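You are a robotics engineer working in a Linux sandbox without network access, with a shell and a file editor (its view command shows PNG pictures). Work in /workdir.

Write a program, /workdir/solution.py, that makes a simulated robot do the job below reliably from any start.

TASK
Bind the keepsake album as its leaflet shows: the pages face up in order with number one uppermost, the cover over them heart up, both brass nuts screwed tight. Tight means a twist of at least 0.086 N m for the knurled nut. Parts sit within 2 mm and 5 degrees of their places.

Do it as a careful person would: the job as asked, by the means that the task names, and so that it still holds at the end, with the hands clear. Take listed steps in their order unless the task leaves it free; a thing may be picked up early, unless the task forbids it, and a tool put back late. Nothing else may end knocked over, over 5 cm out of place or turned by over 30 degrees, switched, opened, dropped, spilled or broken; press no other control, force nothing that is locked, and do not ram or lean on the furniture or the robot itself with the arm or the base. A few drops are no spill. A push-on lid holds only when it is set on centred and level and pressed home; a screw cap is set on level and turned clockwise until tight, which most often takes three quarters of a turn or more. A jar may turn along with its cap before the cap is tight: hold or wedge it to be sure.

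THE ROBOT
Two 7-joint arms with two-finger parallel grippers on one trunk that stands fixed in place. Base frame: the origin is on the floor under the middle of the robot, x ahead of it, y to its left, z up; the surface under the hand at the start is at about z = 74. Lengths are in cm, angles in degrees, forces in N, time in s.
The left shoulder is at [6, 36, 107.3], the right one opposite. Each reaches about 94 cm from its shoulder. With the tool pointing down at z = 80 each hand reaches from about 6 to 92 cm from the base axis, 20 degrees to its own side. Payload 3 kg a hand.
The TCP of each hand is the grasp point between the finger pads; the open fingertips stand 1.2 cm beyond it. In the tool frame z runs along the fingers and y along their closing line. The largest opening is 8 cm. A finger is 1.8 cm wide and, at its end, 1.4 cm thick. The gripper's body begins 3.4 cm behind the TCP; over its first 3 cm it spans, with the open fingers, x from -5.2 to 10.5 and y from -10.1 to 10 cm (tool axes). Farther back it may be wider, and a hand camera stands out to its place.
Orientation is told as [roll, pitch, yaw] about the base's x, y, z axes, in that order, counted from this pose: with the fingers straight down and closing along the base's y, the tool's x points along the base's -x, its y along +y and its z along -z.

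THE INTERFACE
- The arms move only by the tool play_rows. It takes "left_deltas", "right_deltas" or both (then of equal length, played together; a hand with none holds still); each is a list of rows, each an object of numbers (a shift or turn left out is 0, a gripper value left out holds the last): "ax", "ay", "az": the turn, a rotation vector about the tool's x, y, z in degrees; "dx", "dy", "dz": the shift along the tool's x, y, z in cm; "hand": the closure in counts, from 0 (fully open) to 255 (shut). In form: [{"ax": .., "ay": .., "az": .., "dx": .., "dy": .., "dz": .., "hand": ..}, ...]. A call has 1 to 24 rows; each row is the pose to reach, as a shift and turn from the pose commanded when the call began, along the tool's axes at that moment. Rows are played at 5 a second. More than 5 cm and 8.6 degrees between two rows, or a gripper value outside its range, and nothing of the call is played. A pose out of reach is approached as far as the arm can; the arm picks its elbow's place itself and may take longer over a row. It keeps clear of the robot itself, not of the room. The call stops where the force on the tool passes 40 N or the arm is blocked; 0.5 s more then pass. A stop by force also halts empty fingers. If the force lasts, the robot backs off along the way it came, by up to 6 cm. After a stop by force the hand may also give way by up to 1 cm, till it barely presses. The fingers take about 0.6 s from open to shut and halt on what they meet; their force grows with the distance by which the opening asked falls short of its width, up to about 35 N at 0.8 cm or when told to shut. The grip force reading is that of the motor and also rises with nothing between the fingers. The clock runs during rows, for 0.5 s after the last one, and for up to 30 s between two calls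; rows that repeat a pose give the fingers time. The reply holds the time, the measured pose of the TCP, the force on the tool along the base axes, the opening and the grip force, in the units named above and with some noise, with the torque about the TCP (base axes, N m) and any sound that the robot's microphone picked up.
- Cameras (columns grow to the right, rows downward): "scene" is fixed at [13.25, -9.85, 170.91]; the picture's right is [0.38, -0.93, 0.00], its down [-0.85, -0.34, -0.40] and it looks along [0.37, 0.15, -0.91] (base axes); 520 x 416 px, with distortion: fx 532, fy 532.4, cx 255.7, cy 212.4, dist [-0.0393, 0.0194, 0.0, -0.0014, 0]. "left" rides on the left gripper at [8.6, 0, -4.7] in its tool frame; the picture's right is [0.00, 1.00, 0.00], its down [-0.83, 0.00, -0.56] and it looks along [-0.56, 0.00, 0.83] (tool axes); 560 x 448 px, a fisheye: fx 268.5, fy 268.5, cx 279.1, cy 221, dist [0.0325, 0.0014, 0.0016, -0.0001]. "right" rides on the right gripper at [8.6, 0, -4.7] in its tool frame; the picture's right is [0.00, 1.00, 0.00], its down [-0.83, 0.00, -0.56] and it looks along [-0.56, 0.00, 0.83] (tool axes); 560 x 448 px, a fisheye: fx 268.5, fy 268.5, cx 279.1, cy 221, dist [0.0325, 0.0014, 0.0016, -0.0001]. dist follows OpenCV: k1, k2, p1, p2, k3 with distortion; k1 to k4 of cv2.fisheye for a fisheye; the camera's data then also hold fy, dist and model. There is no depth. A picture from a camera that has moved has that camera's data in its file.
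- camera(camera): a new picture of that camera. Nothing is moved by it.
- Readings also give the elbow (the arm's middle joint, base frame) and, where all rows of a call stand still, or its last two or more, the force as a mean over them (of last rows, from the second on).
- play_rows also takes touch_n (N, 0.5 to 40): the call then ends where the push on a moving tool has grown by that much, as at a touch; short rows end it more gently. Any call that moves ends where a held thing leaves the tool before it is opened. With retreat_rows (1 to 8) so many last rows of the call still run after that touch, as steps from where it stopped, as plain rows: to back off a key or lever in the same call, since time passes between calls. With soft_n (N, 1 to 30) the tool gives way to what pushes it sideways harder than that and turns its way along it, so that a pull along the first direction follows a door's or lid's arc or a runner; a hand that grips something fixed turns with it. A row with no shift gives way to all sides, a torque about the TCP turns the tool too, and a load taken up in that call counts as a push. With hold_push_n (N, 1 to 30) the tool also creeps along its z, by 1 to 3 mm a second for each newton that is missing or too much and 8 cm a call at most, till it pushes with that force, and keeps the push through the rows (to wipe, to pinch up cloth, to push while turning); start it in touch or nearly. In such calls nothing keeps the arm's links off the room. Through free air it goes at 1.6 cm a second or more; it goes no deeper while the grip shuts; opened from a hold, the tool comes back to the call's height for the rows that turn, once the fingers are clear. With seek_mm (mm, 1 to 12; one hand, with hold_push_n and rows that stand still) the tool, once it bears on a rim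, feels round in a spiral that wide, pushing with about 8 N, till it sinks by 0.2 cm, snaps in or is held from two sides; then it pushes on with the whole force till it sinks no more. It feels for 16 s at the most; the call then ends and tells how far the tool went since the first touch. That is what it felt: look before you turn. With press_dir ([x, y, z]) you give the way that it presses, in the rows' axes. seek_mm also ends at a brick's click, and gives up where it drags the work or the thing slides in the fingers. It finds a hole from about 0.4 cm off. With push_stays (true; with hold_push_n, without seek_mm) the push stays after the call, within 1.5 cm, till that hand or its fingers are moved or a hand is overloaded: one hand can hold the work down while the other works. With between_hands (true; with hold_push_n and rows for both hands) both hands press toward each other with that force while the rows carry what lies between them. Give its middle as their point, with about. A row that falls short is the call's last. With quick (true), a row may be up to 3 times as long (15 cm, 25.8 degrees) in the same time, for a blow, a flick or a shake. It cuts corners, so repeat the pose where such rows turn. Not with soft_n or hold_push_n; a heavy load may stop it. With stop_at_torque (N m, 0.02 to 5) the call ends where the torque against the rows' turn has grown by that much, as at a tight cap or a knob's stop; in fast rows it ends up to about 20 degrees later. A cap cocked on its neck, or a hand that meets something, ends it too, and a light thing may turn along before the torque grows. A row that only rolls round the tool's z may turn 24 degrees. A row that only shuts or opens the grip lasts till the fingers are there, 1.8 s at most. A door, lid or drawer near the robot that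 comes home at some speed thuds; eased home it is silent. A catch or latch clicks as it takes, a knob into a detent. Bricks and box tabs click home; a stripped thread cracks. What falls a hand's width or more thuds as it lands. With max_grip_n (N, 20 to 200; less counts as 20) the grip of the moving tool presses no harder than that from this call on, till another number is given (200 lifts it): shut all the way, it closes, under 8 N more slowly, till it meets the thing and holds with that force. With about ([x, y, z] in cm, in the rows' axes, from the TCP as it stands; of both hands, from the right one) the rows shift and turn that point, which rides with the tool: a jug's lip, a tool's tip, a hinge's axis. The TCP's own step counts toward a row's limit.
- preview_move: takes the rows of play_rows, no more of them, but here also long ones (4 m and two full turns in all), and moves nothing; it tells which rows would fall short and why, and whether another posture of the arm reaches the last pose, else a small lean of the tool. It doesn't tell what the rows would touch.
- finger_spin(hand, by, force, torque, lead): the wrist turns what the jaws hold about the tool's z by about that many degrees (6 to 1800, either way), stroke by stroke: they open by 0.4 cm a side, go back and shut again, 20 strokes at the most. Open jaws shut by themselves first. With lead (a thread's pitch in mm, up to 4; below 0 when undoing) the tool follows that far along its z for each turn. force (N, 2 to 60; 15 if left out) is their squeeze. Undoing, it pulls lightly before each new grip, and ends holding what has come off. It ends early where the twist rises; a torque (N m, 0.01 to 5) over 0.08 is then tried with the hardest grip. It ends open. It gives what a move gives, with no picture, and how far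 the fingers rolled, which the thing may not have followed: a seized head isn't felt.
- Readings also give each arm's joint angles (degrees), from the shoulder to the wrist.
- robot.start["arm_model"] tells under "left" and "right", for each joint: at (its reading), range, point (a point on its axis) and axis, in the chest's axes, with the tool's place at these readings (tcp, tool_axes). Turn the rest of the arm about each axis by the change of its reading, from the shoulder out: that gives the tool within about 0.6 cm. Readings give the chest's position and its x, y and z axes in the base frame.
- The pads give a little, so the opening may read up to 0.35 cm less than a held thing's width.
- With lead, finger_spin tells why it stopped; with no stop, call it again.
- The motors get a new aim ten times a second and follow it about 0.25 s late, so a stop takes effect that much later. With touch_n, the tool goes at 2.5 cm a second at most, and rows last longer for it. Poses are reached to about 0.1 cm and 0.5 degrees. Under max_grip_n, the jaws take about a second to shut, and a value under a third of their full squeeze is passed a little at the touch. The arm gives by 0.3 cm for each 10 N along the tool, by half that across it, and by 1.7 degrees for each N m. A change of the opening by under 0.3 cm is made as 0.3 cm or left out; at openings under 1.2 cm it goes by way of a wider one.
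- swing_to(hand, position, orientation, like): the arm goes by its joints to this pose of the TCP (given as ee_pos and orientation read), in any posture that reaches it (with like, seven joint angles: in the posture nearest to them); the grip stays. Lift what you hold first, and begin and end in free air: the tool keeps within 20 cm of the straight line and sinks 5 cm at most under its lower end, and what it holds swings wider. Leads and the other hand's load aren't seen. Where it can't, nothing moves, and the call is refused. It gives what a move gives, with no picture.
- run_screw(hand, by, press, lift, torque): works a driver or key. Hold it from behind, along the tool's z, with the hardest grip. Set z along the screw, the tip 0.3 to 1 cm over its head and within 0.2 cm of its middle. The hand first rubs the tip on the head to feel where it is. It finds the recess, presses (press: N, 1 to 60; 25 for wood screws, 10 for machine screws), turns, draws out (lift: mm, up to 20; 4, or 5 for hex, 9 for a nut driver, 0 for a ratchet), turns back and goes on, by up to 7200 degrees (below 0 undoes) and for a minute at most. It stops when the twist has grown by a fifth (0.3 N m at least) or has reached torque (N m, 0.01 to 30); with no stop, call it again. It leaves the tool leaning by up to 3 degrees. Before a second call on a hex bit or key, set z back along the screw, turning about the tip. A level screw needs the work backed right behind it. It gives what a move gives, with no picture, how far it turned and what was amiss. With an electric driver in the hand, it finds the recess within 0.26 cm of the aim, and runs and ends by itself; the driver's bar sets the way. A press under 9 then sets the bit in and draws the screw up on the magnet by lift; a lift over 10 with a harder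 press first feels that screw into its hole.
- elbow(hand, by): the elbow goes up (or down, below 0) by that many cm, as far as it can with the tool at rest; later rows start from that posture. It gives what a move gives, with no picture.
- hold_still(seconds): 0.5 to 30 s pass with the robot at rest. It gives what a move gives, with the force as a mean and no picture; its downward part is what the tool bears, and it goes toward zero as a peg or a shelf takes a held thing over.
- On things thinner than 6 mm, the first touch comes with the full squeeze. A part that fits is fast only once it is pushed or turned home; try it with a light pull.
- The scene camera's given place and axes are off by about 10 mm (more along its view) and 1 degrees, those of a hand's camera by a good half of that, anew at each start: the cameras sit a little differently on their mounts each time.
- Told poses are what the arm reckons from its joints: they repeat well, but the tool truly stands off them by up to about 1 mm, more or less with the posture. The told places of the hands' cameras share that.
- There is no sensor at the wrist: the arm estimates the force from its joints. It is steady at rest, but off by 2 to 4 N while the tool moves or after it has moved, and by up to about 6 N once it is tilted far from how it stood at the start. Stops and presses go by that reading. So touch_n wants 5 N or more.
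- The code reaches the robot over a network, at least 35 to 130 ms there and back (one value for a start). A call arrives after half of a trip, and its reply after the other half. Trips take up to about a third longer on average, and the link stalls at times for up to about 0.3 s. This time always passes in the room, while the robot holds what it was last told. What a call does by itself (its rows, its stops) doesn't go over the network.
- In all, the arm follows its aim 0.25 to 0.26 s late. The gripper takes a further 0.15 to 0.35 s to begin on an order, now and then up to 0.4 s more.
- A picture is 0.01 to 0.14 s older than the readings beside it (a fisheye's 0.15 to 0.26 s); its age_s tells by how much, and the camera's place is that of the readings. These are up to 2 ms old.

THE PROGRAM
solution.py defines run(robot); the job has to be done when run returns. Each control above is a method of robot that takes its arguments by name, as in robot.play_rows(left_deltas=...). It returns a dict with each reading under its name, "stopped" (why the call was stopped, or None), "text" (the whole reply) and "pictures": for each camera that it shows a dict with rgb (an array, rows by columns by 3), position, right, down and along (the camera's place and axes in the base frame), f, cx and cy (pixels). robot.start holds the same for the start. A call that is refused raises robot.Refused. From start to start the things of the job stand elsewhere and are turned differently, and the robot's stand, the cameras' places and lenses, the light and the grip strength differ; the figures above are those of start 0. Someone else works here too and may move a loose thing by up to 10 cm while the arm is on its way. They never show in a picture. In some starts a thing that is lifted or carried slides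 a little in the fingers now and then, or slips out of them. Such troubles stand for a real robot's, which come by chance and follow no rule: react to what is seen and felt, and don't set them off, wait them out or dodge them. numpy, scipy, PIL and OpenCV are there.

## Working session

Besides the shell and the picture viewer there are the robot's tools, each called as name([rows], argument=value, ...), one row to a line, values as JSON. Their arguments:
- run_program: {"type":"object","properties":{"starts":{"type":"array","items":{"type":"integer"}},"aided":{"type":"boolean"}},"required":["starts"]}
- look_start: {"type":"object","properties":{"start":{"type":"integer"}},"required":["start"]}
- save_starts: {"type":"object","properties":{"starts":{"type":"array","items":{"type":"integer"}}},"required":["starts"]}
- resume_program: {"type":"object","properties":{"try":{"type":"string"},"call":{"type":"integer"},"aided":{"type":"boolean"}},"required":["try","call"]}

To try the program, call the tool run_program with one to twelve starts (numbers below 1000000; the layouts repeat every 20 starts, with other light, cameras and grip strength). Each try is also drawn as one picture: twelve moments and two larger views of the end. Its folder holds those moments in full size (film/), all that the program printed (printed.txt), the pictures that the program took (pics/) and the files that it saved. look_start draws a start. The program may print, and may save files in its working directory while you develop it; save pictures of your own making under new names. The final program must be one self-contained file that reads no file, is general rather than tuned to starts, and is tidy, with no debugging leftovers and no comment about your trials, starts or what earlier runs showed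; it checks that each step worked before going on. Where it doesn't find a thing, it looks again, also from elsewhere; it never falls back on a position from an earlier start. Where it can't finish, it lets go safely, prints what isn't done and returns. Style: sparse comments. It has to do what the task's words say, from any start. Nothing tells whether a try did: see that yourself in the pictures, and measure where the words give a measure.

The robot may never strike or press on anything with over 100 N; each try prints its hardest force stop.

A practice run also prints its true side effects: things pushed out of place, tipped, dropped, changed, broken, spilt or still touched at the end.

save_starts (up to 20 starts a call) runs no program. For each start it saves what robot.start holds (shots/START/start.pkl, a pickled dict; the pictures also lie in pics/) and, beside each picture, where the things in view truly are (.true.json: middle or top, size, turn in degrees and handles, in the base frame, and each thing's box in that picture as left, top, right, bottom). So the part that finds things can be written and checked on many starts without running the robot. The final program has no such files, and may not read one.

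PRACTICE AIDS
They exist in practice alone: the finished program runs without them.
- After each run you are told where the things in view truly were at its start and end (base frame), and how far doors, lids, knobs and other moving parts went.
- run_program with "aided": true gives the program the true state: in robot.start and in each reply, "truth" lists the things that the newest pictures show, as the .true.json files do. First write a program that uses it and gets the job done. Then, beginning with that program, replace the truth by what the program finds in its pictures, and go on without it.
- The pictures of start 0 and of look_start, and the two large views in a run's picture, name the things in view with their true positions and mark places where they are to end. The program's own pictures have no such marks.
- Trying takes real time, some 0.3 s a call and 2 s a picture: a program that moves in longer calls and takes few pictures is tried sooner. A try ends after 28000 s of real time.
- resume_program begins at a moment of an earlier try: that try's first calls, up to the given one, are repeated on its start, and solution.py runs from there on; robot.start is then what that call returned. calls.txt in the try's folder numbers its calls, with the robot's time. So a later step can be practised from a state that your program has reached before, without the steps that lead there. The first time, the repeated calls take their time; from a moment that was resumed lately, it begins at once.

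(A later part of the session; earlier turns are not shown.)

```bash
cd /workdir && cat src/d_job.py
```

```text
# ---------------------------------------------------------------- the job

def over(sheet_pose, x, height):
    """The tool over a sheet, closing across it, with the camera toward the holes."""
    return sheet_pose @ Pose(FLIP, np.array([x, 0.0, height]))


def levelled(pose):
    return level_pose(*pose.p, heading(pose.R[:, 0]))


def with_axis(pose, z):
    z = unit(z)
    x = unit(np.cross([0, 1, 0] if abs(z[1]) < 0.7 else [1, 0, 0], z))
    return Pose(np.stack([x, np.cross(z, x), z], -1), pose.p)


def lies(nut):
    return 45 < nut.tilt < 135


def middle_height(nut):
    return NUT_R if lies(nut) else NUT_HEIGHT / 2


def finger_drop(pitch):
    """How far the fingertips hang under the TCP."""
    return TIP * np.cos(np.radians(pitch)) + 0.9 * abs(np.sin(np.radians(pitch)))


def crowding(chart, blocked, tool, inner, opening):
    """How much of the ground that the fingers sweep in closing is taken."""
    x, y = np.meshgrid(np.linspace(-1.1, 1.1, 12), np.linspace(inner, opening / 2 + 1.6, 14))
    return sum(chart.read(blocked, tool(np.stack([x, s * y, np.full(x.shape, TIP)], -1))).mean() for s in (1, -1))


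class Job:
    def __init__(self, robot):
        readings = dict(robot.start)
        self.left, self.right = self.arms = [Arm(robot, side, readings) for side in HANDS]
        self.places, self.scores, self.homes = {}, {}, {}
        self.album, self.album_lost = None, False
        self.stack, self.tight, self.blocked_places = [], [], []
        self.spots, self.rejected, self.bad_grasps = [], [], []
        self.album_clear = True
        self.misses = 0

    @property
    def stack_height(self):
        return sum(sheet.thick for sheet in self.stack)

    @property
    def yaw(self):
        """The tool's yaw that has the camera toward the robot, square to the album."""
        return wrap(heading(self.album.R[:, 0]) % 180 - 90)

    @property
    def stray(self):
        """A level shift that is another after each miss, so that no look is repeated."""
        return turn(UP * 137 * self.misses)[:, 0] * (self.misses > 0)

    def beside(self, depth, left):
        """A point by the album; depth counts toward the leaflet."""
        return self.album.p + turn(UP * self.yaw) @ [depth, left, 0]

    def depth(self, point):
        return (point - self.album.p) @ turn(UP * self.yaw)[:, 0]

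    def on_album(self, points):
        return (np.abs(self.album.inverse()(points)[..., :2]) < [HALF_LENGTH + 0.3, HALF_WIDTH + 0.3]).all(-1)

    def free(self, arm):
        for other in self.arms:
            if other is not arm:
                other.park()
        return arm

    def use(self, arm):
        if not self.free(arm).calibrated:
            self.calibrate(arm)
            self.free(arm)
        return arm

    # ------------------------------------------------------------ looking round

    def overview(self, arm, point, height, yaw):
        arm.move(tool_pose(point, yaw).at_height(arm.mat + height))
        return arm.look()

    def note_sheets(self, view, sheets):
        chart = Chart((50, 0), np.array([27, 52]), TABLE_GUESS + 2, 3)
        for sheet in sheets:
            score, pose = search_sheet(sheet, view, chart, range(0, 360, 10))
            score -= 0.005 * np.linalg.norm((pose.p - view.camera.p)[:2])
            on_leaflet = self.album and self.depth(pose.p) > 15
            if score > max(0.35, self.scores.get(sheet, 0)) and not on_leaflet:
                self.scores[sheet], self.places[sheet] = score, pose

    def survey(self):
        for arm in self.arms:
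            arm.grip(8)
            view = self.overview(arm, [46, 28 * arm.sign, 0], 25, -90 * arm.sign)
            learn_cast(view, Chart((50, 0), np.array([25, 50]), arm.mat, 3))
            self.note_sheets(view, [*SHEETS, BACK])

    def look_for(self, sheet):
        """Looks over the whole table again, from other places, till the sheet shows plainly."""
        self.scores.pop(sheet, None)
        self.places.pop(sheet, None)
        for height in (24, 14, 19):
            self.misses += 1
            for arm, y, yaw in ((self.left, 0, 0), (self.left, 24, 0), (self.right, -26, 0), (self.left, 4, -90)):
                self.free(arm).grip(8)
                self.note_sheets(self.overview(arm, [48, y, 0] + 4 * self.stray, height, yaw), [sheet])
                if self.scores.get(sheet, 0) > 0.6:
                    break
            if sheet in self.places:
                return
        raise Trouble(f"{sheet.name} is nowhere to be seen")

    def calibrate(self, arm):
        """Finds the true seat of the arm's camera from a loose page seen from all round."""
        for attempt in range(4):
            pages = [s for s in SHEETS[:4] if s in self.places and s not in self.stack]
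            pages.sort(key=lambda s: np.linalg.norm(self.places[s].p[:2] - [48, 25 * arm.sign]))
            if not pages:
                self.look_for(SHEETS[3 - attempt])
                continue
            page = pages[attempt // 2 % len(pages)]
            near = self.places[page]
            half_turn = -180 if self.free(arm) is self.left else 90
            views = []
            for yaw, pitch, x, y, height in ((half_turn, 0, 3, 0, 10), (0, 0, 5, 6, 11), (0, 0, 5, -6, 11),
                                             (0, 30, 0, 0, 10), (0, -12, 3, 0, 11), (-90, 0, 5, 0, 11), (-90, 0, 0, 0, 4)):
                pose = tool_pose(near.p, yaw, pitch)
                if arm.move(pose.shifted(-pose.R @ [x, y, height])):
                    views.append(arm.look())
            if len(views) >= 5:
                found = find_sheet(page, views[-2], near, 10, np.arange(0, 360, 10))
                found = calibrate(page, found.pose, views)
                if found.share > 0.45:
                    self.places[page] = found.pose
                    drop = PAGE_THICK + RISER * (found.pose.p[2] > arm.mat + PAGE_THICK + RISER / 2)
                    arm.mat, arm.calibrated = found.pose.p[2] - drop, True
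                    return
            self.look_for(page)
        raise Trouble(f"the {arm.side} camera could not be calibrated")

    def find_album(self, arm):
        """Finds the back cover, or the top of the stack on it, and by the posts which way it points."""
        top = self.stack[-1] if self.stack else BACK
        for _ in range(3):
            if top not in self.places:
                self.look_for(top)
            near = self.places[top]
            self.use(arm).grip(8)
            arm.move(tool_pose(near.p + [5, 0, 10] + self.stray, 0))
            views = [arm.look()]
            found = find_sheet(top, views[0], near, 11, np.arange(0, 360, 6))
            if found.share > 0.4:
                arm.move(tool_pose(found.pose.p + [1, 3, 6] + self.stray, 0))
                views.append(arm.look())
                pose = fit(top, levelled(found.pose), views, (0.5, 0.5, 0.5, 0.3, 0.3, 2)).pose
                ways = [levelled(pose).nudged([0, 0, -self.stack_height, 0, 0, a]) for a in (0, 180)]
                if self.album:
                    ways = [max(ways, key=lambda way: way.R[:, 0] @ self.album.R[:, 0])]
                best = max((fit(POSTS, way, views, (0.2, 0.2, 0.2, 0.01, 0.01, 1), (6, 4, 3, 2)) for way in ways),
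                           key=lambda f: f.share)
                if best.share > 0.4 or self.album:
                    self.album, self.album_lost = best.pose if best.share > 0.4 else ways[0], False
                    self.reseat(arm, self.homes.setdefault(BACK, self.album))
                    self.places[top] = self.album.shifted(UP * self.stack_height)
                    return
            del self.places[top]
        raise Trouble("the posts could not be found")

    def measure_posts(self, arm, sides, views):
        spread = (0.3, 0.3, 0.15, 0.01, 0.01, 2 if len(sides) == 2 else 0.01)
        fits = []
        for x, y in ((0, 0), (0.4, 0), (-0.4, 0), (0, 0.4), (0, -0.4)):
            fits.append(fit(Posts(sides), self.album.nudged([x, y, 0, 0, 0, 0]), views, spread, (10, 6, 4, 2)))
            if fits[-1].share > 0.65:
                break
        best = max(fits, key=lambda f: f.share)
        self.album_lost = best.share < 0.5 or min(agreement(Posts([s]), best.pose, views) for s in sides) < 0.25
        if self.album_lost:
            self.misses += 1
        else:
            self.album = best.pose.at_height(arm.mat + BACK_THICK)
        return not self.album_lost

    # ------------------------------------------------------------ the album as a whole

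    def clasp(self, arm):
        """Closes the fingers on the sides of the whole stack, well away from the posts."""
        for x in (-3, -1):
            arm.grip(7.4)
            top = over(self.album, x, TIP + self.stack_height)
            if arm.move(top.shifted(UP * 2.5)) and arm.glide(top.shifted(UP * 0.4), step=1.5):
                if arm.lower(over(self.album, x, TIP - 0.25), 0.3) < 0.3:
                    arm.grip(0)
                    return True
                arm.rise(SWING_HEIGHT)
        return False

    def reseat(self, arm, holder):
        """Sets the album back between the corners that hold it, if it has left them."""
        ends = [[-HALF_LENGTH, 0, 0], [HALF_LENGTH, 0, 0]]
        if np.abs(self.album(ends) - holder(ends)).max() > 0.3 and self.clasp(arm):
            arm.home = holder @ self.album.inverse() @ arm.aim
            arm.put_back()
            arm.rise(SWING_HEIGHT)
            self.album = holder

    def square(self, arm):
        """Evens the edges of the stack."""
        if self.clasp(arm) and arm.opening > 2 * HALF_WIDTH + 0.04:
            arm.grip(6.4)
            arm.grip(0, FULL_GRIP)
        if arm.opening > 2 * HALF_WIDTH + 0.15:
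            print("The edges of the stack are not quite even.")
        arm.grip(7.4)

    # ------------------------------------------------------------ pages and cover

    def seat(self, sheet):
        return self.album.shifted(UP * (self.stack_height + sheet.thick))

    def is_seated(self, sheet, pose):
        off = self.seat(sheet).inverse() @ pose
        shift = np.abs(off([HOLE_X, 0, 0]) - [HOLE_X, 0, 0])
        return (shift < [0.25, 0.25, 0.35]).all() and off.tilt < 2.5 and abs(heading(off.R[:, 0])) < 3

    def locate_sheet(self, arm, sheet):
        """Measures the sheet's place from two near views. Gives the first of them, or None."""
        near = self.places[sheet]
        arm.grip(7.4)
        for _ in range(3):
            if not arm.move(over(levelled(near), -4, 9)):
                return None
            high = arm.look()
            found = fit(sheet, near, [high], (1, 1, 1, 3, 3, 5), (10, 8, 5, 3, 2))
            if found.share < 0.7:
                found = max(found, find_sheet(sheet, high, near, 12, np.arange(0, 360, 6)), key=lambda f: f.share)
            if found.share < 0.4:
                return None
            near = self.places[sheet] = found.pose
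            close = over(levelled(near), 0, 3.4)
            close = close.at_height(max(close.p[2], arm.mat + CARRY_HEIGHT - 0.5))
            if np.linalg.norm(high.tool.p - over(levelled(near), -4, 9).p) > 5 or not arm.move(close):
                continue
            low = arm.look()
            found = fit(sheet, near, [high, low], (0.5, 0.5, 0.5, 4, 4, 2))
            if agreement(sheet, found.pose, [low]) > 0.4:
                self.places[sheet] = found.pose
                return high
        return None

    def feel_face(self, arm, pose):
        """The pose of a level sheet, with its height taken by touch."""
        arm.grip(1.5)
        arm.glide(over(pose, 0, TIP + 0.6), step=1.5)
        touched = arm.lower(over(pose, 0, TIP - 0.7), 0.1) > 0
        felt = pose.at_height(arm.tool.p[2] - TIP) if touched else pose
        arm.glide(over(felt, 0, TIP + 0.6))
        arm.grip(7.4)
        return felt

    def drag_sheet(self, arm, pose, chart, blocked):
        """Draws a sheet toward free mat under the shut fingertips, downhill if it leans sideways."""
        flat, lean = levelled(pose), pose.R[2, 1]
        x, y = np.meshgrid(np.linspace(-7.5, 7.5, 31), np.linspace(-5, 5, 21))
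        room = flat(np.stack([x, y, 0 * x], -1))

        def cost(shift):
            uphill = np.clip(4 * lean, -1, 1) * (shift @ flat.R[:, 1]) / 5
            crowded = np.mean([chart.read(blocked, room + part * shift).mean() for part in (0.6, 1)])
            return 4 * crowded + uphill + max(self.depth(pose.p + shift) - 9, 0)

        shift = min((5 * turn(UP * a) @ flat.R[:, 0] for a in range(0, 360, 30)), key=cost)
        touch = pose([0, np.clip(-15 * lean, -1.7, 1.7), 0])
        tool = over(flat, 0, 0)._replace(p=touch + UP * (TIP + 1.4 * abs(lean)))
        arm.grip(0)
        arm.move(tool.at_height(max(tool.p[2] + 1.5, arm.mat + CARRY_HEIGHT)))
        arm.glide(tool.shifted(UP * 0.6), step=1.5)
        if arm.lower(tool.shifted(-UP * 1.2), 0.1):
            arm.glide(arm.aim.shifted(shift), step=0.25, hold_push_n=8)
            arm.aim = arm.tool
        arm.rise(SWING_HEIGHT)

    def pick_sheet(self, arm, sheet, view):
        """Takes the sheet by its long edges. Gives its pose in the tool's frame, or None."""
        pose, reach = self.places[sheet], sheet.thick
        chart = Chart(pose.p, 14, pose.p[2], 8)
        colour, seen = chart.lay(view)
        own = (np.abs(pose.inverse()(chart.points)[..., :2]) < [HALF_LENGTH + 0.3, HALF_WIDTH + 0.3]).all(-1)
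        blocked = off_mat(colour) & seen & ~own | self.on_album(chart.points)
        if abs(pose.R[2, 1]) > 0.17 and pose.p[2] - HALF_WIDTH * abs(pose.R[2, 1]) < arm.mat + 1:
            self.drag_sheet(arm, pose, chart, blocked)
            return None
        if pose.tilt < 2.5:
            pose = levelled(pose)
            on_risers = abs(pose.p[2] - sheet.thick - RISER - arm.mat) < 0.2 and np.linalg.norm(pose.p - self.album.p) > 14
            # Elsewhere it may lie on another sheet, which the fingers must not catch.
            pose, reach = (pose, reach + 0.25) if on_risers else (self.feel_face(arm, pose), reach - 0.09)
        x = min((0, 1, 2, 3), key=lambda x: crowding(chart, blocked, over(pose, x, 0), 3.3, 7.4) + 0.04 * x)
        arm.glide(over(pose, x, TIP + 0.6), step=1.5)
        short = arm.lower(over(pose, x, TIP - reach))
        if short < reach - 0.12:
            if short:
                arm.glide(arm.aim.shifted(UP * 0.03))
            if arm.take(2 * HALF_WIDTH):
                held = Pose(FLIP, (arm.tool.inverse() @ pose).p * [1, 0, 1])
                arm.home = self.homes.setdefault(sheet, pose) @ held.inverse()
                return held
            arm.grip(7.4)
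        arm.rise(SWING_HEIGHT)
        blocked_before = any(np.linalg.norm(place - pose.p) < 0.5 for place in self.blocked_places)
        self.blocked_places.append(pose.p)
        if blocked_before and not self.on_album(pose.p):
            self.drag_sheet(arm, pose, chart, blocked)
        return None

    def held_sheet(self, sheet, held, view):
< truncated lines 327-419 >
...in SIDES:
            top = NUT_HEIGHT if side in self.tight else POST_HEIGHT - self.stack_height
            view.leave_out(self.foot(side) + np.vstack([ring(self.post_radius(side) + 0.15, z) for z in (0, top + 0.15)]))
        return view

    def nut_spots(self, arm, view, on_album):
        """The places of brass patches that haven't been looked at yet, on the album or off it."""
        eye, spots = view.camera.p, []
        for low, _ in brass_blobs(self.without_posts(view), arm.mat + 0.7):
            high = low + (eye - low) * (BACK_THICK + self.stack_height) / (eye[2] - low[2])
            over_album = self.on_album(high)
            place = high if over_album else low
            new = all(np.linalg.norm(place - spot) > 1.6 for spot in self.rejected)
            if over_album == on_album and new and -30 < self.depth(place) < 16 and abs(place[1] - self.album.p[1]) < 46:
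                spots.append(place)
        return spots

    def next_spot(self):
        """Where a loose nut seems to be. One that has fallen on the album is in the way, so it comes first."""
        if not self.album_clear:
            arm = self.use(self.left)
            arm.grip(8)
            fallen = self.nut_spots(arm, self.overview(arm, self.beside(6, 3) + self.stray, 12, self.yaw), True)
            if fallen:
                return fallen[0]
            self.album_clear = True
        for arm, depth, left, yaw in ((self.left, -13, -2, 0), (self.right, -4, -22, 90), (self.left, -4, 22, -90),
                                      (self.left, 0, 0, 0), (self.right, -10, -26, 0), (self.left, -10, 24, 0)):
            if not self.spots:
                self.use(arm).grip(8)
                view = self.overview(arm, self.beside(depth, left) + 2 * self.stray, 21, self.yaw + yaw)
                self.spots = self.nut_spots(arm, view, False)
        if self.spots:
            return self.spots.pop(0)
        self.rejected.clear()
        self.misses += 1
        return None

    def nut_views(self, arm, spot, places):
        """Views of a spot that lies at these places in the tool's frame, with the hand kept off the leaflet."""
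        views = []
        yaws = (0, 40, -40, 80, -80) if self.depth(spot) < 3 else (0,)
        for place in places:
            for pitch, yaw in product((0, 20, -15), yaws):
                pose = tool_pose(spot + self.stray, self.yaw + yaw, pitch)
                pose = pose.shifted(-pose.R @ place)
                excess = max(self.depth(pose.p) - max(self.depth(spot), 11), 0)
                pose = pose.shifted(-excess * turn(UP * self.yaw)[:, 0])
                pose = pose.at_height(max(pose.p[2], arm.mat + CARRY_HEIGHT))
                if arm.reaches(pose) and arm.move(pose):
                    views.append(self.without_posts(arm.look()))
                    break
        return views

    def support(self, arm, nut):
        """The height of what the nut rests on."""
        z = nut.p[2] - middle_height(nut)
        known = min((arm.mat, arm.mat - MAT_THICK, self.album.p[2] + self.stack_height), key=lambda k: abs(k - z))
        return known if abs(known - z) < 0.35 else z

    def plan_grasp(self, arm, nut, view):
        """The freest grasp with the nut's axis square to the closing line, as the tool's pose and an opening."""
        ground = self.support(arm, nut)
        middle = nut.at_height(ground + middle_height(nut)).p
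        chart = Chart(middle, 5, max(ground, arm.mat) + 0.2, 12)
        colour, seen = chart.lay(view)
        if ground == arm.mat:
            inland = (np.abs(self.depth(chart.points) + 3.5) < 14.5) & (np.abs(chart.points[..., 1] - self.album.p[1]) < 35)
            blocked = off_mat(colour) & inland | (is_brass(colour) > 0.5)
        else:
            blocked = ~off_mat(colour) if ground < arm.mat else is_brass(colour) > 0.5
        hidden = np.linalg.norm(np.cross(chart.points - view.camera.p, unit(middle - view.camera.p)), axis=-1) < 1.2
        blocked &= seen & ~hidden
        for side in SIDES:
            blocked |= self.post_distance(chart.points, side) < self.post_radius(side) + 0.3
        if lies(nut):
            closed = heading(nut.R[:, 2]) + 180
            yaws = [(closed, 0.0), (closed + 180, 1.5)]
        else:
            yaws = [(self.yaw - arm.sign * a, abs(a) / 400) for a in range(-45, 135, 15)]
        pitches = [(-20, 0.0), (0, 0.5)] if nut.tilt > 135 else [(0, 0.0), (-20, 2.0)]

        def placed(yaw, pitch, x, opening):
            tool = tool_pose(middle, yaw, pitch)
            along = (ground + 0.22 + finger_drop(pitch) - middle[2]) / np.cos(np.radians(pitch))
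            tool = tool.shifted(-tool.R @ [x, 0, along])
            failed = sum(np.linalg.norm(bad.p - tool.p) < 0.6 and angle_between(bad.R[:, 0], tool.R[:, 0]) < 17
                         for bad in self.bad_grasps)
            cost = 6 * crowding(chart, blocked, tool, NUT_R, opening) + abs(x) + (3.2 - opening) / 7 + 1.5 * failed
            return cost, tool, opening

        options = []
        for (yaw, yaw_cost), (pitch, pitch_cost) in product(yaws, pitches + [(20, 2.0)]):
            a = np.radians(yaw - self.yaw)
            extent = max(2.3 * abs(np.cos(a)) + 10 * abs(np.sin(a)), -10.5 * np.cos(a)) + 6 * (pitch > 0)
            near_leaflet = max(self.depth(middle) + extent - 16.5, 0)
            cost, *grasp = min((placed(yaw, pitch, x, opening) for x in (0, 0.25, -0.25, 0.5, -0.5) for opening in (3.2, 2.5)),
                               key=lambda option: option[0])
            options.append((cost + yaw_cost + pitch_cost + near_leaflet, *grasp))
        options.sort(key=lambda option: option[0])
        return next((o[1:] for o in options if arm.reaches(o[1], o[1].at_height(arm.mat + CARRY_HEIGHT))), None)

    def pick_nut(self, arm, spot):
        """Takes the nut at a spot. Gives its pose in the tool's frame, z toward the closed end, or None."""
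        arm.grip(3.2)
        views = self.nut_views(arm, spot, ((7.5, 0, 7), (1, 4 * arm.sign, 4.5)))
        nut = measure_nut(views, spot) if views else None
        if nut is None:
            self.rejected.append(spot)
            return None
        if any(self.post_distance(nut.p, side) < 0.5 for side in SIDES):
            return None
        for _ in range(2):
            nut = with_axis(nut, closed_end(nut, views))
            plan = self.plan_grasp(arm, nut, views[0])
            if plan is None:
                return None
            tool, opening = plan
            if not arm.move(tool.at_height(max(tool.p[2] + 2.8, arm.mat + CARRY_HEIGHT - 0.5))):
                return None
            views.append(self.without_posts(arm.look()))
            still_there = any(np.linalg.norm(place - nut.p) < 1.2 for place, _ in brass_blobs(views[-1], nut.p[2]))
            again = measure_nut(views, nut.p) or nut
            if not still_there or np.linalg.norm(again.p - nut.p) > 0.6:
                return None
            again = with_axis(again, closed_end(again, views))
            nut, same = again, angle_between(again.R[:, 2], nut.R[:, 2]) < 30
            if same:
                break
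        plan = self.plan_grasp(arm, nut, views[0])
        if plan is not None and angle_between(plan[0].R[:, 1], tool.R[:, 1]) < 20:
            tool, opening = plan
        nut = nut.at_height(self.support(arm, nut) + middle_height(nut))
        arm.grip(opening)
        arm.glide(tool.at_height(arm.aim.p[2]), tool.shifted(UP * 1.8), step=1.5)
        if arm.lower(tool, 0.25) < 0.3:
            if arm.take(2 * NUT_R):
                held = arm.tool.inverse() @ nut
                return with_axis(Pose(held.R, held.p * [1, 0, 1]), held.R[:, 2] * [1, 0, 1])
            arm.grip(opening)
        arm.rise(CARRY_HEIGHT)
        self.bad_grasps.append(tool)
        self.spots.insert(0, nut.p)
        return None

    def stage_nut(self, arm, held):
        """Sets the held nut on the free mat before the album, tipped toward standing. False if it is lost."""
        needed = wrap(heading([-held.R[2, 2], held.R[0, 2]]) - 45) + 45
        upright = abs(needed) < 30
        pitch = needed if upright else 55 * (needed > 0)
        places = [self.beside(depth, left) for left in (0, -6, 6, -12, 11) for depth in (-13.5, -11.5)]
        places = [p for p in places if all(np.linalg.norm((p - s)[:2]) > 6.5 for s in self.spots)]
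        yaws = (0, -45 * arm.sign) if upright else (-90 * arm.sign, 90 * arm.sign)
        for place, yaw in product(places, yaws):
            tool = tool_pose(place, self.yaw + yaw, pitch)
            lowest = min((tool @ held)(Nut.cloud)[:, 2].min() - tool.p[2], -finger_drop(pitch))
            tool = tool.at_height(arm.mat - lowest + 0.06)
            if arm.reaches(tool, tool.at_height(arm.mat + SWING_HEIGHT)):
                break
        else:
            raise Trouble("there is no room to set a nut down")
        arrived = arm.carry(tool, CARRY_HEIGHT) and arm.glide(tool.shifted(UP * 0.9), step=1.5)
        lost = arm.empty
        if arrived and not lost:
            arm.lower(tool)
            self.spots.insert(0, (tool @ held).p)
            arm.grip(3.4)
        arm.put_back()
        arm.rise(SWING_HEIGHT)
        return not lost

    def over_post(self, side, depth, height):
        """The upright tool, counted from the tip of a post."""
        tip = self.album([HOLE_X, side * HOLE_Y, POST_HEIGHT])
        return tool_pose(tip + turn(UP * self.yaw) @ [depth, 0, height], self.yaw)

    def start_nut(self, arm, held, side):
        """Sets the held nut onto a post. False leaves it in the fingers, if it is still there."""
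        if not arm.carry(self.over_post(side, 6.5, 3.2), CARRY_HEIGHT) or not arm.holds(2 * NUT_R):
            return False
        views = [arm.look()]
        arm.glide(self.over_post(side, 2.8, 2.3), step=1.5)
        views.append(arm.look())
        if not self.measure_posts(arm, [side], views) or not arm.holds(2 * NUT_R):
            return False
        seen = fit(NUT, views[1].tool @ held, views[1:], (0.1, 0.1, 0.05, 2, 2, 0.01), (8, 5, 3, 2))
        now = views[1].tool.inverse() @ seen.pose
        if seen.share < 0.4 or np.linalg.norm(now.p - held.p) > 0.15 or np.hypot(*now.p[:2]) > 0.2:
            return False

        def mouth_at(height):
            tool = self.over_post(side, 0, height)
            return tool.shifted(-tool.R @ (now.p + UP * NUT_HEIGHT / 2))

        if not arm.glide(mouth_at(0.7), mouth_at(0.25), step=1.0):
            return False
        return arm.lower(mouth_at(-0.35), 0.1) < 0.6 and arm.holds(2 * NUT_R)

    def nut_gap(self, arm, side):
        """How far the nut on a post stands over the cover, or None if there is none on it."""
        foot = self.foot(side)
        arm.grip(3.2)
        arm.glide(arm.aim.shifted(UP * 2), step=1.5)
        views = self.nut_views(arm, foot, ((6, 0, 5), (0, 0, 4)))
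        fits = [fit(NUT_TOP, Pose(np.eye(3), foot + UP * (NUT_HEIGHT / 2 + gap)), views, (0.2, 0.2, 0.3, 2, 2, 0.01))
                for gap in (0, 0.4)]
        best = max(fits, key=lambda f: f.share)
        off = best.pose.p - foot
        return off[2] - NUT_HEIGHT / 2 if best.share > 0.45 and np.hypot(*off[:2]) < 0.35 else None

    def straddle(self, arm, side, gap):
        """Brings the open fingers round a nut that sits on a post."""
        height = self.stack_height + gap + 0.25 + TIP - POST_HEIGHT
        arm.grip(3.2, FULL_GRIP)
        arm.move(self.over_post(side, 0, height + 2))
        arm.lower(self.over_post(side, 0, height), 0.25)

    def screw(self, arm, side):
        """Turns the nut down till it is tight on the cover. A nut that won't go down is taken off again."""
        for _ in range(3):
            twisted = any(arm.spin(1080, SEAT_TORQUE) for _ in range(3))
            twisted = arm.spin(40, FINAL_TORQUE) or twisted
            gap = self.nut_gap(arm, side)
            if gap is None:
                return False
            if gap < 0.3 and twisted:
                return True
            self.straddle(arm, side, gap)
        if gap < 0.3:
            print("The fingers slip on a nut that is down on the cover; its twist could not be measured.")
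            return True
        arm.spin(-1800, FINAL_TORQUE)
        if arm.take(2 * NUT_R):
            self.stage_nut(arm, Pose(FLIP, UP * 0.8))
        return False

    def refind_nut(self, arm, side):
        """Straddles a nut that has come to sit on the post without the fingers."""
        gap = self.nut_gap(arm, side)
        if gap is not None:
            self.straddle(arm, side, gap)
        return gap is not None

    def bring_nut(self, sides):
        """One attempt to get a nut onto a free post. Gives that post, with the left fingers round the nut, or None."""
        spot = self.next_spot()
        if spot is None:
            return None
        for side in sides:
            if self.post_distance(spot, side) < 0.8 and self.refind_nut(self.use(self.left), side):
                return side
        upright = tool_pose(spot, self.yaw)
        able = [a for a in self.arms if a.reaches(upright.shifted(UP * 0.7), upright.shifted(UP * CARRY_HEIGHT))]
        arm = self.use(able[0] if able else min(self.arms, key=lambda a: np.linalg.norm(spot - a.shoulder)))
        held = self.pick_nut(arm, spot)
        if held is None:
            self.misses += 1
            return None
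        ready = arm is self.left and angle_between(held.R[:, 2], -UP) < 5 and abs(held.p[0]) < 0.15
        if ready and self.start_nut(arm, held, sides[0]):
            return sides[0]
        if not self.stage_nut(arm, held):
            print("The fingers have lost a nut; looking for it.")
        return None

    def fasten(self):
        """Screws one more nut tight."""
        sides = sorted(set(SIDES) - set(self.tight), key=lambda side: self.depth(self.foot(side)))
        for _ in range(16):
            if self.album_lost:
                self.find_album(self.left)
            side = self.bring_nut(sides)
            if side and self.screw(self.left, side):
                self.tight.append(side)
                return
            self.album_clear = False
        raise Trouble("a nut could not be screwed on")

    def do(self):
        self.survey()
        self.find_album(self.right)
        for sheet in SHEETS:
            self.bind(sheet)
            self.stack.append(sheet)
        while len(self.tight) < 2:
            self.fasten()
        self.square(self.use(self.left))

    def undone(self):
        missing = [f"{sheet.name} is not on the posts" for sheet in SHEETS if sheet not in self.stack]
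        return missing + [f"{2 - len(self.tight)} of the nuts not tight"] * (len(self.tight) < 2)


def run(robot):
    job = Job(robot)
    try:
        job.do()
        print("The album is bound.")
    except Exception as trouble:
        print(f"Stopped: {trouble}. Not done: {'; '.join(job.undone()) or 'evening the stack'}.")
    for arm in job.arms:
        arm.put_back()
        arm.park()
```

```bash
cd /workdir && sed -n 322,425p src/d_job.py; cat dev/mk.sh dev/tr.sh dev/chaos4.py dev/chaos3.py; ls runs | tail -30
```

```text
        if blocked_before and not self.on_album(pose.p):
            self.drag_sheet(arm, pose, chart, blocked)
        return None

    def held_sheet(self, sheet, held, view):
        """The sheet's pose in the fingers now; it may have slid or tipped since it was last seen."""
        spread = (0.5, 0.2, 0.2, 1.5, 5, 2)
        best = fit(sheet, view.tool @ held, [view], spread, (10, 8, 5, 3, 2))
        if best.share < 0.75:
            starts = [view.tool @ held.nudged([x, 0, 0, 0, tip, 0]) for x in (0, -0.7, 0.7) for tip in (0, -7, 7)]
            best = max([best, *(fit(sheet, s, [view], spread, (12, 8, 5, 3, 2)) for s in starts)], key=lambda f: f.share)
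        return view.tool.inverse() @ best.pose if best.share > 0.5 else None

    def thread_sheet(self, arm, sheet, held):
        """Lowers the held sheet over both posts and lets it go on the stack."""
        def tool_at(underside, back=0.0):
            return self.album.nudged([-back, 0, underside + sheet.thick, 0, 0, 0]) @ held.inverse()

        holes = [[HOLE_X, HOLE_Y, 0], [HOLE_X, -HOLE_Y, 0]]
        if not arm.carry(tool_at(POST_HEIGHT + 1.0, 2.6), CARRY_HEIGHT):
            return False
        for _ in range(5):
            lookout = tool_at(POST_HEIGHT + 0.8, 2.6).shifted(0.7 * self.album_lost * self.stray)
            if not arm.glide(lookout, step=1.5) or not arm.holds(2 * HALF_WIDTH):
                return False
            view = arm.look()
            held = self.held_sheet(sheet, held, view)
            if held is None or angle_between(held.R[:, 2], -UP) > 12:
                return False
            if not self.measure_posts(arm, SIDES, [view]):
                continue
            fingers = max(TIP - held.p[2] - sheet.thick, 0)
            last = self.stack_height + fingers + 0.06
            if not arm.glide(tool_at(POST_HEIGHT + 0.8), tool_at(POST_HEIGHT + 0.25), step=1.0):
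                continue
            short = arm.lower(tool_at(max(POST_HEIGHT - 0.55, last)))
            if not arm.holds(2 * HALF_WIDTH):
                return False
            view = arm.look()
            now = self.held_sheet(sheet, held, view)
            if now is not None:
                here = (self.album.inverse() @ view.tool @ now)(holes)
                held = now
                sunk = here[:, 2].max() < POST_HEIGHT + sheet.thick - 0.25
                if short < 0.25 and sunk and np.abs(here - holes)[:, :2].max() < 0.2:
                    if last < POST_HEIGHT - 0.55:
                        arm.lower(arm.aim.shifted(UP * (last - POST_HEIGHT + 0.55)), 0.25)
                    arm.grip(6.8)
                    return True
            arm.rise(CARRY_HEIGHT)
        return False

    def bind(self, sheet):
        for _ in range(12):
            if sheet not in self.places:
                self.look_for(sheet)
            home = self.homes.get(sheet, self.places[sheet])
            arm = self.use(self.right if home.p[1] < self.album.p[1] else self.left)
            if self.album_lost:
                self.find_album(arm)
            view = self.locate_sheet(arm, sheet)
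            if view is None:
                del self.places[sheet]
                continue
            if self.is_seated(sheet, self.places[sheet]):
                return
            held = self.pick_sheet(arm, sheet, view)
            if held is None:
                continue
            if self.thread_sheet(arm, sheet, held):
                seat = self.places[sheet] = self.seat(sheet)
                arm.glide(arm.aim.shifted(UP * 3), over(seat, -2, 6), step=1.5)
                found = fit(sheet, seat, [arm.look()], (0.3, 0.3, 0.3, 3, 3, 3))
                if found.share > 0.5 and self.is_seated(sheet, found.pose):
                    return
            elif arm.holds(2 * HALF_WIDTH):
                arm.put_back()
                self.places[sheet] = self.homes[sheet]
            else:
                print(f"The fingers have lost {sheet.name}; looking for it.")
                self.places[sheet] = levelled(arm.tool @ held).at_height(arm.mat + RISER)
        raise Trouble(f"{sheet.name} would not go onto the posts")

    # ------------------------------------------------------------ nuts

    def foot(self, side):
        """Where a post comes out of the stack."""
        return self.album([HOLE_X, side * HOLE_Y, self.stack_height])

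    def post_distance(self, points, side):
        return np.linalg.norm((points - self.foot(side))[..., :2], axis=-1)

    def post_radius(self, side):
        return NUT_R if side in self.tight else POST_R

    def without_posts(self, view):
        """The view with the posts, and the tight nuts on them, left out of its brass patches."""
        for side in SIDES:
            top = NUT_HEIGHT if side in self.tight else POST_HEIGHT - self.stack_height
            view.leave_out(self.foot(side) + np.vstack([ring(self.post_radius(side) + 0.15, z) for z in (0, top + 0.15)]))
        return view

    def nut_spots(self, arm, view, on_album):
        """The places of brass patches that haven't been looked at yet, on the album or off it."""
#!/bin/bash
cd /workdir; cat src/*.py $@ dev/trace.py dev/wrap.py > solution.py; python3 -m py_compile solution.py; date
#!/bin/bash
# tr.sh RUN FROMCALL TOCALL
awk -v a=$2 -v b=$3 '{ if (match($0,/\[[0-9]+[] ]/) && RSTART<8) n=substr($0,RSTART+1,RLENGTH-2)+0; if (n>=a && n<=b) print }' runs/$1/trace.txt | grep -v 'changed by as much\|closed_end\|plan_grasp\|lower -> 0.00\|fingers rolled' | sed 's/  */ /g; s/d nut/N/g' | cut -c1-${4:-170}


# ---- dev chaos: lets go of sheets near the album or on the way, to practise recovery
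import random as _rnd
_C = {'n': 0, 'rng': None, 'job': None, 'done': []}
_play0 = Arm.play
def _play(s, poses, **o):
    if _C['rng'] is None: _C['rng'] = _rnd.Random(float(s.robot.start['left_ee_pos'][0]) + float(s.robot.start['pictures']['left']['rgb'].mean()) + SALT)
    r, job = _C['rng'], _C['job']
    if s.home is not None and s.opening > 4 and len(poses) > 5 and len(job.stack) not in _C['done'] and len(job.stack) < 5:
        near = [k for k, p in enumerate(poses) if 1.5 < abs(job.album.inverse()(p.p)[1]) < (5.5 if r.random() < NEAR else 20)]
        if near:
            _C['done'].append(len(job.stack))
            k = r.choice(near); _play0(s, poses[:k + 1], **o)
            s.grip(s.opening + 1.4); s.call('hold_still', seconds=0.5)
            print('  CHAOS drop at', job.album.inverse()(poses[k].p)[:2], _truth([SHEETS[len(job.stack)].name.replace('the ', '')])[-9:])
            return False
    return _play0(s, poses, **o)
Arm.play = _play
_init0 = Job.__init__
def _init(s, robot):
    _init0(s, robot); _C['job'] = s
Job.__init__ = _init
def _nofasten(s): s.tight = [1, -1]
Job.fasten = _nofasten
SALT, NEAR = 0, 0.8


# ---- dev chaos: lets go of things at random, to practise recovery
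import random as _rnd
_C = {'n': 0, 'rng': None, 'busy': False, 'moved': False}
_play0 = Arm.play
def _play(s, poses, **o):
    if _C['rng'] is None: _C['rng'] = _rnd.Random(float(s.robot.start['left_ee_pos'][0]) + float(s.robot.start['pictures']['left']['rgb'].mean()) + SALT)
    r = _C['rng']
    p = 0.10 if s.opening > 4 else 0.22
    if s.home is not None and s.opening > 1 and not _C['busy'] and _C['n'] < (4 if s.opening > 4 else 7) and r.random() < p:
        _C['n'] += 1
        k = r.randrange(len(poses)); _play0(s, poses[:k + 1], **o)
        home = s.home; s.grip(s.opening + 0.7); s.call('hold_still', seconds=0.5); s.grip(0); s.home = home
        print('  CHAOS drop at', s.tool.p, 'w', s.opening)
        return False
    return _play0(s, poses, **o)
Arm.play = _play
SALT = 1
014_start219
015_start220
015_start221
015_start222
015_start223
015_start224
015_start225
015_start226
015_start227
015_start228
015_start229
015_start230
015_start231
016_start222
017_start232
017_start233
017_start234
017_start235
017_start236
017_start237
017_start238
017_start239
017_start240
017_start241
017_start242
017_start246
018_start250
018_start252
018_start254
018_start259
```

```bash
cd /workdir && cat runs/018_start254/printed.txt | tail -40; ls runs/018_start254 runs/018_start254/film; cat runs/018_start252/printed.txt | tail -40
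```

```text
runs/018_start254:
calls.txt
film
film.png
log.pkl
pics
printed.txt
solution.py
trace.txt

runs/018_start254/film:
00_0s.png
01_22s.png
02_46s.png
03_69s.png
04_90s.png
05_115s.png
06_157s.png
07_197s.png
08_247s.png
09_306s.png
10_380s.png
11_450s.png
 [259] STOP  14 (left hand): the force on the tool passed its li
Stopped: the cover is nowhere to be seen. Not done: the cover is
```

```bash
cd /workdir && dev/tr.sh 018_start254 225 340 200 | head -150; tail -12 runs/018_start254/trace.txt
```

```text
 [228] held_sheet -> <[0.02 0.02 0.65] rf[-0.5 1.1 0.2]> e one[50.2, -13.2, 78.7] y-90.0 t2
 fit measure_posts Fit(<[ 50.22 -10.67 75.42] r[-0. -0. 90.1]> 0.97)
 [228] measure_posts -> True 
 fit held_sheet Fit(<[ 50.22 -10.69 77.48] r[-0.2 -0.1 90.3]> 0.94)
 [232] held_sheet -> <[0.02 0.03 0.65] rf[-0.5 1. 0.2]> e one[50.2, -10.7, 77.3] y-90.0 t0
 [234] thread_sheet -> True e one[50.1, -10.7, 76.6] y-90.0 t0
 fit bind Fit(<[ 50.14 -10.73 76.75] r[ 0.5 0.1 89.8]> 0.97)
 [237] is_seated -> True e one[50.1, -10.7, 76.6] y-90.0 t0
[237] bind -> None e one[50.1, -10.7, 76.6] y-90.0 t0
[237 t315] > bind [the cover]
 [246] locate_sheet -> V cover[37.7, 14.4, 76.1] y-90.0 t0 posts[50.2, -10.6, 76.3] y-90.0 t0
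 [246] is_seated -> False cover[37.7, 14.4, 76.1] y-90.0 t0 posts[50.2, -10.6, 76.3] y-90.0 t0
 [249] pick_sheet -> <[ 0.04 -0. 0.55] rf[0. 0. 0.]> cover[37.7, 14.4, 76.1] y-90.0 t0 posts[50.2, -10.6, 76.3] y-90.0 t0
 CHAOS drop at [5.89 3.84] y-90.0 t0
 [253] thread_sheet -> False cover[46.4, -4.8, 76.7] y-90.0 t36 posts[50.2, -10.6, 76.3] y-90.0 t0
The fingers have lost the cover; looking for it.
 [260] locate_sheet -> V cover[46.4, -4.8, 76.7] y-90.0 t36 posts[50.2, -10.6, 76.3] y-90.0 t0
 [260] is_seated -> False cover[46.4, -4.8, 76.7] y-90.0 t36 posts[50.2, -10.6, 76.3] y-90.0 t0
 [260 t346] > drag_sheet [left <[46.23 -4.76 76.85] r[-28. -28.1 86.7]> C A]
 [265] lower -> 1.41 
 [267] drag_sheet -> None N[37.4, -16.9, 75.5] y130.0 t0 N[48.1, -25.8, 75.5] y137.0 t0
 [267] pick_sheet -> None cover[40.8, -4.8, 75.1] y-91.0 t180 posts[50.2, -10.7, 76.3] y-90.0 t0
 [271] locate_sheet -> None cover[40.8, -4.8, 75.1] y-91.0 t180 posts[50.2, -10.7, 76.3] y-90.0 t0
 [271 t366] > look_for [the cover]
 [289] look_for -> None cover[40.8, -4.8, 75.1] y-91.0 t180 posts[50.2, -10.7, 76.3] y-90.0 t0
 [296] locate_sheet -> V cover[40.8, -4.8, 75.1] y-91.0 t180 posts[50.2, -10.7, 76.3] y-90.0 t0
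 [296] is_seated -> False cover[40.8, -4.8, 75.1] y-91.0 t180 posts[50.2, -10.7, 76.3] y-90.0 t0
 [296 t399] > feel_face [left <[40.76 -4.77 75.26] r[ 0. 0. 89.4]>]
 [300] lower -> 0.74 
 [302] feel_face -> <[40.76 -4.77 75.3 ] r[ 0. 0. 89.4]> N[37.4, -16.9, 75.5] y130.0 t0 N[48.1, -25.8, 75.5] y137.0 t0
 [305] pick_sheet -> <[-0.02 0. 0.91] rf[0. 0. 0.]> cover[40.8, -4.8, 75.1] y-91.0 t180 posts[50.2, -10.7, 76.3] y-90.0 t0
 fit held_sheet Fit(<[ 50.16 -13.33 78.86] r[ 0.5 0.2 89.9]> 0.98)
 [310] held_sheet -> <[0.01 0.05 0.93] rf[ 0.4 -0. -0.3]> cover[50.2, -13.3, 78.7] y-90.0 t180 posts[50.2, -10.7, 76.3] y-90.0 t0
 fit measure_posts Fit(<[ 50.16 -10.67 75.25] r[-0. -0. 90.1]> 0.72)
 [310] measure_posts -> True 
 fit held_sheet Fit(<[ 50.13 -10.73 77.52] r[ 0.3 0.2 89.9]> 0.98)
 [314] held_sheet -> <[0.02 0.05 0.93] rf[ 0.4 0. -0.3]> cover[50.1, -10.7, 77.4] y-90.0 t180 posts[50.2, -10.7, 76.3] y-90.0 t0
 [316] thread_sheet -> True cover[50.1, -10.7, 76.9] y-90.0 t180 posts[50.2, -10.7, 76.3] y-90.0 t0
 fit bind Fit(<[ 50.12 -10.71 77.1 ] r[ 0.2 0.1 89.9]> 0.97)
 [319] is_seated -> True cover[50.1, -10.7, 76.9] y-90.0 t180 posts[50.2, -10.7, 76.3] y-90.0 t0
[319] bind -> None cover[50.1, -10.7, 76.9] y-90.0 t180 posts[50.2, -10.7, 76.3] y-90.0 t0
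[319 t432] > fasten []
[319] fasten -> None N[37.4, -16.9, 75.5] y130.0 t0 N[48.1, -25.8, 75.5] y137.0 t0
BEFORE four[50.2, -10.7, 75.6] y-90.0 t0 three[50.1, -10.7, 75.9] y-90.0 t0 e two[50.2, -10.7, 76.2] y-90.0 t0 e one[50.1, -10.7, 76.6] y-90.0 t0 cover[50.1, -10.7, 76.9] y-90.0 t180 N[37.4, -16.9, 75
[319 t432] > square [left]
 [319 t432] > clasp [left]
 [324] clasp -> True N[37.4, -16.9, 75.5] y130.0 t0 N[48.1, -25.8, 75.5] y137.0 t0
[325] square -> None N[37.4, -16.9, 75.5] y130.0 t0 N[48.1, -25.8, 75.5] y137.0 t0
AFTER four[50.2, -10.6, 75.6] y-90.0 t0 three[50.1, -10.7, 75.9] y-90.0 t0 e two[50.2, -10.7, 76.2] y-90.0 t0 e one[50.2, -10.7, 76.6] y-90.0 t0 cover[50.2, -10.7, 76.9] y-90.0 t180 N[37.4, -16.9, 75.
The album is bound.
[329] put_back -> None 
[330] put_back -> None 
[319 t432] > fasten []
[319] fasten -> None d nut[37.4, -16.9, 75.5] y130.0 t0 d nut[48.1, -25.8, 75.5] y137.0 t0
BEFORE  four[50.2, -10.7, 75.6] y-90.0 t0 three[50.1, -10.7, 75.9] y-90.0 t0 e two[50.2, -10.7, 76.2] y-90.0 t0 e one[50.1, -10.7, 76.6] y-90.0 t0 cover[50.1, -10.7, 76.9] y-90.0 t180 d nut[37.4, -16.9, 75.5] y130.0 t0 d nut[48.1, -25.8, 75.5] y137.0 t0 posts[50.2, -10.7, 76.3] y-90.0 t0
[319 t432] > square [left]
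 [319 t432] > clasp [left]
  [323] lower -> 0.00 
 [324] clasp -> True d nut[37.4, -16.9, 75.5] y130.0 t0 d nut[48.1, -25.8, 75.5] y137.0 t0
[325] square -> None d nut[37.4, -16.9, 75.5] y130.0 t0 d nut[48.1, -25.8, 75.5] y137.0 t0
AFTER  four[50.2, -10.6, 75.6] y-90.0 t0 three[50.1, -10.7, 75.9] y-90.0 t0 e two[50.2, -10.7, 76.2] y-90.0 t0 e one[50.2, -10.7, 76.6] y-90.0 t0 cover[50.2, -10.7, 76.9] y-90.0 t180 d nut[37.4, -16.9, 75.5] y130.0 t0 d nut[48.1, -25.8, 75.5] y137.0 t0 posts[50.2, -10.6, 76.3] y-90.0 t0
The album is bound.
[329] put_back -> None 
[330] put_back -> None 
```

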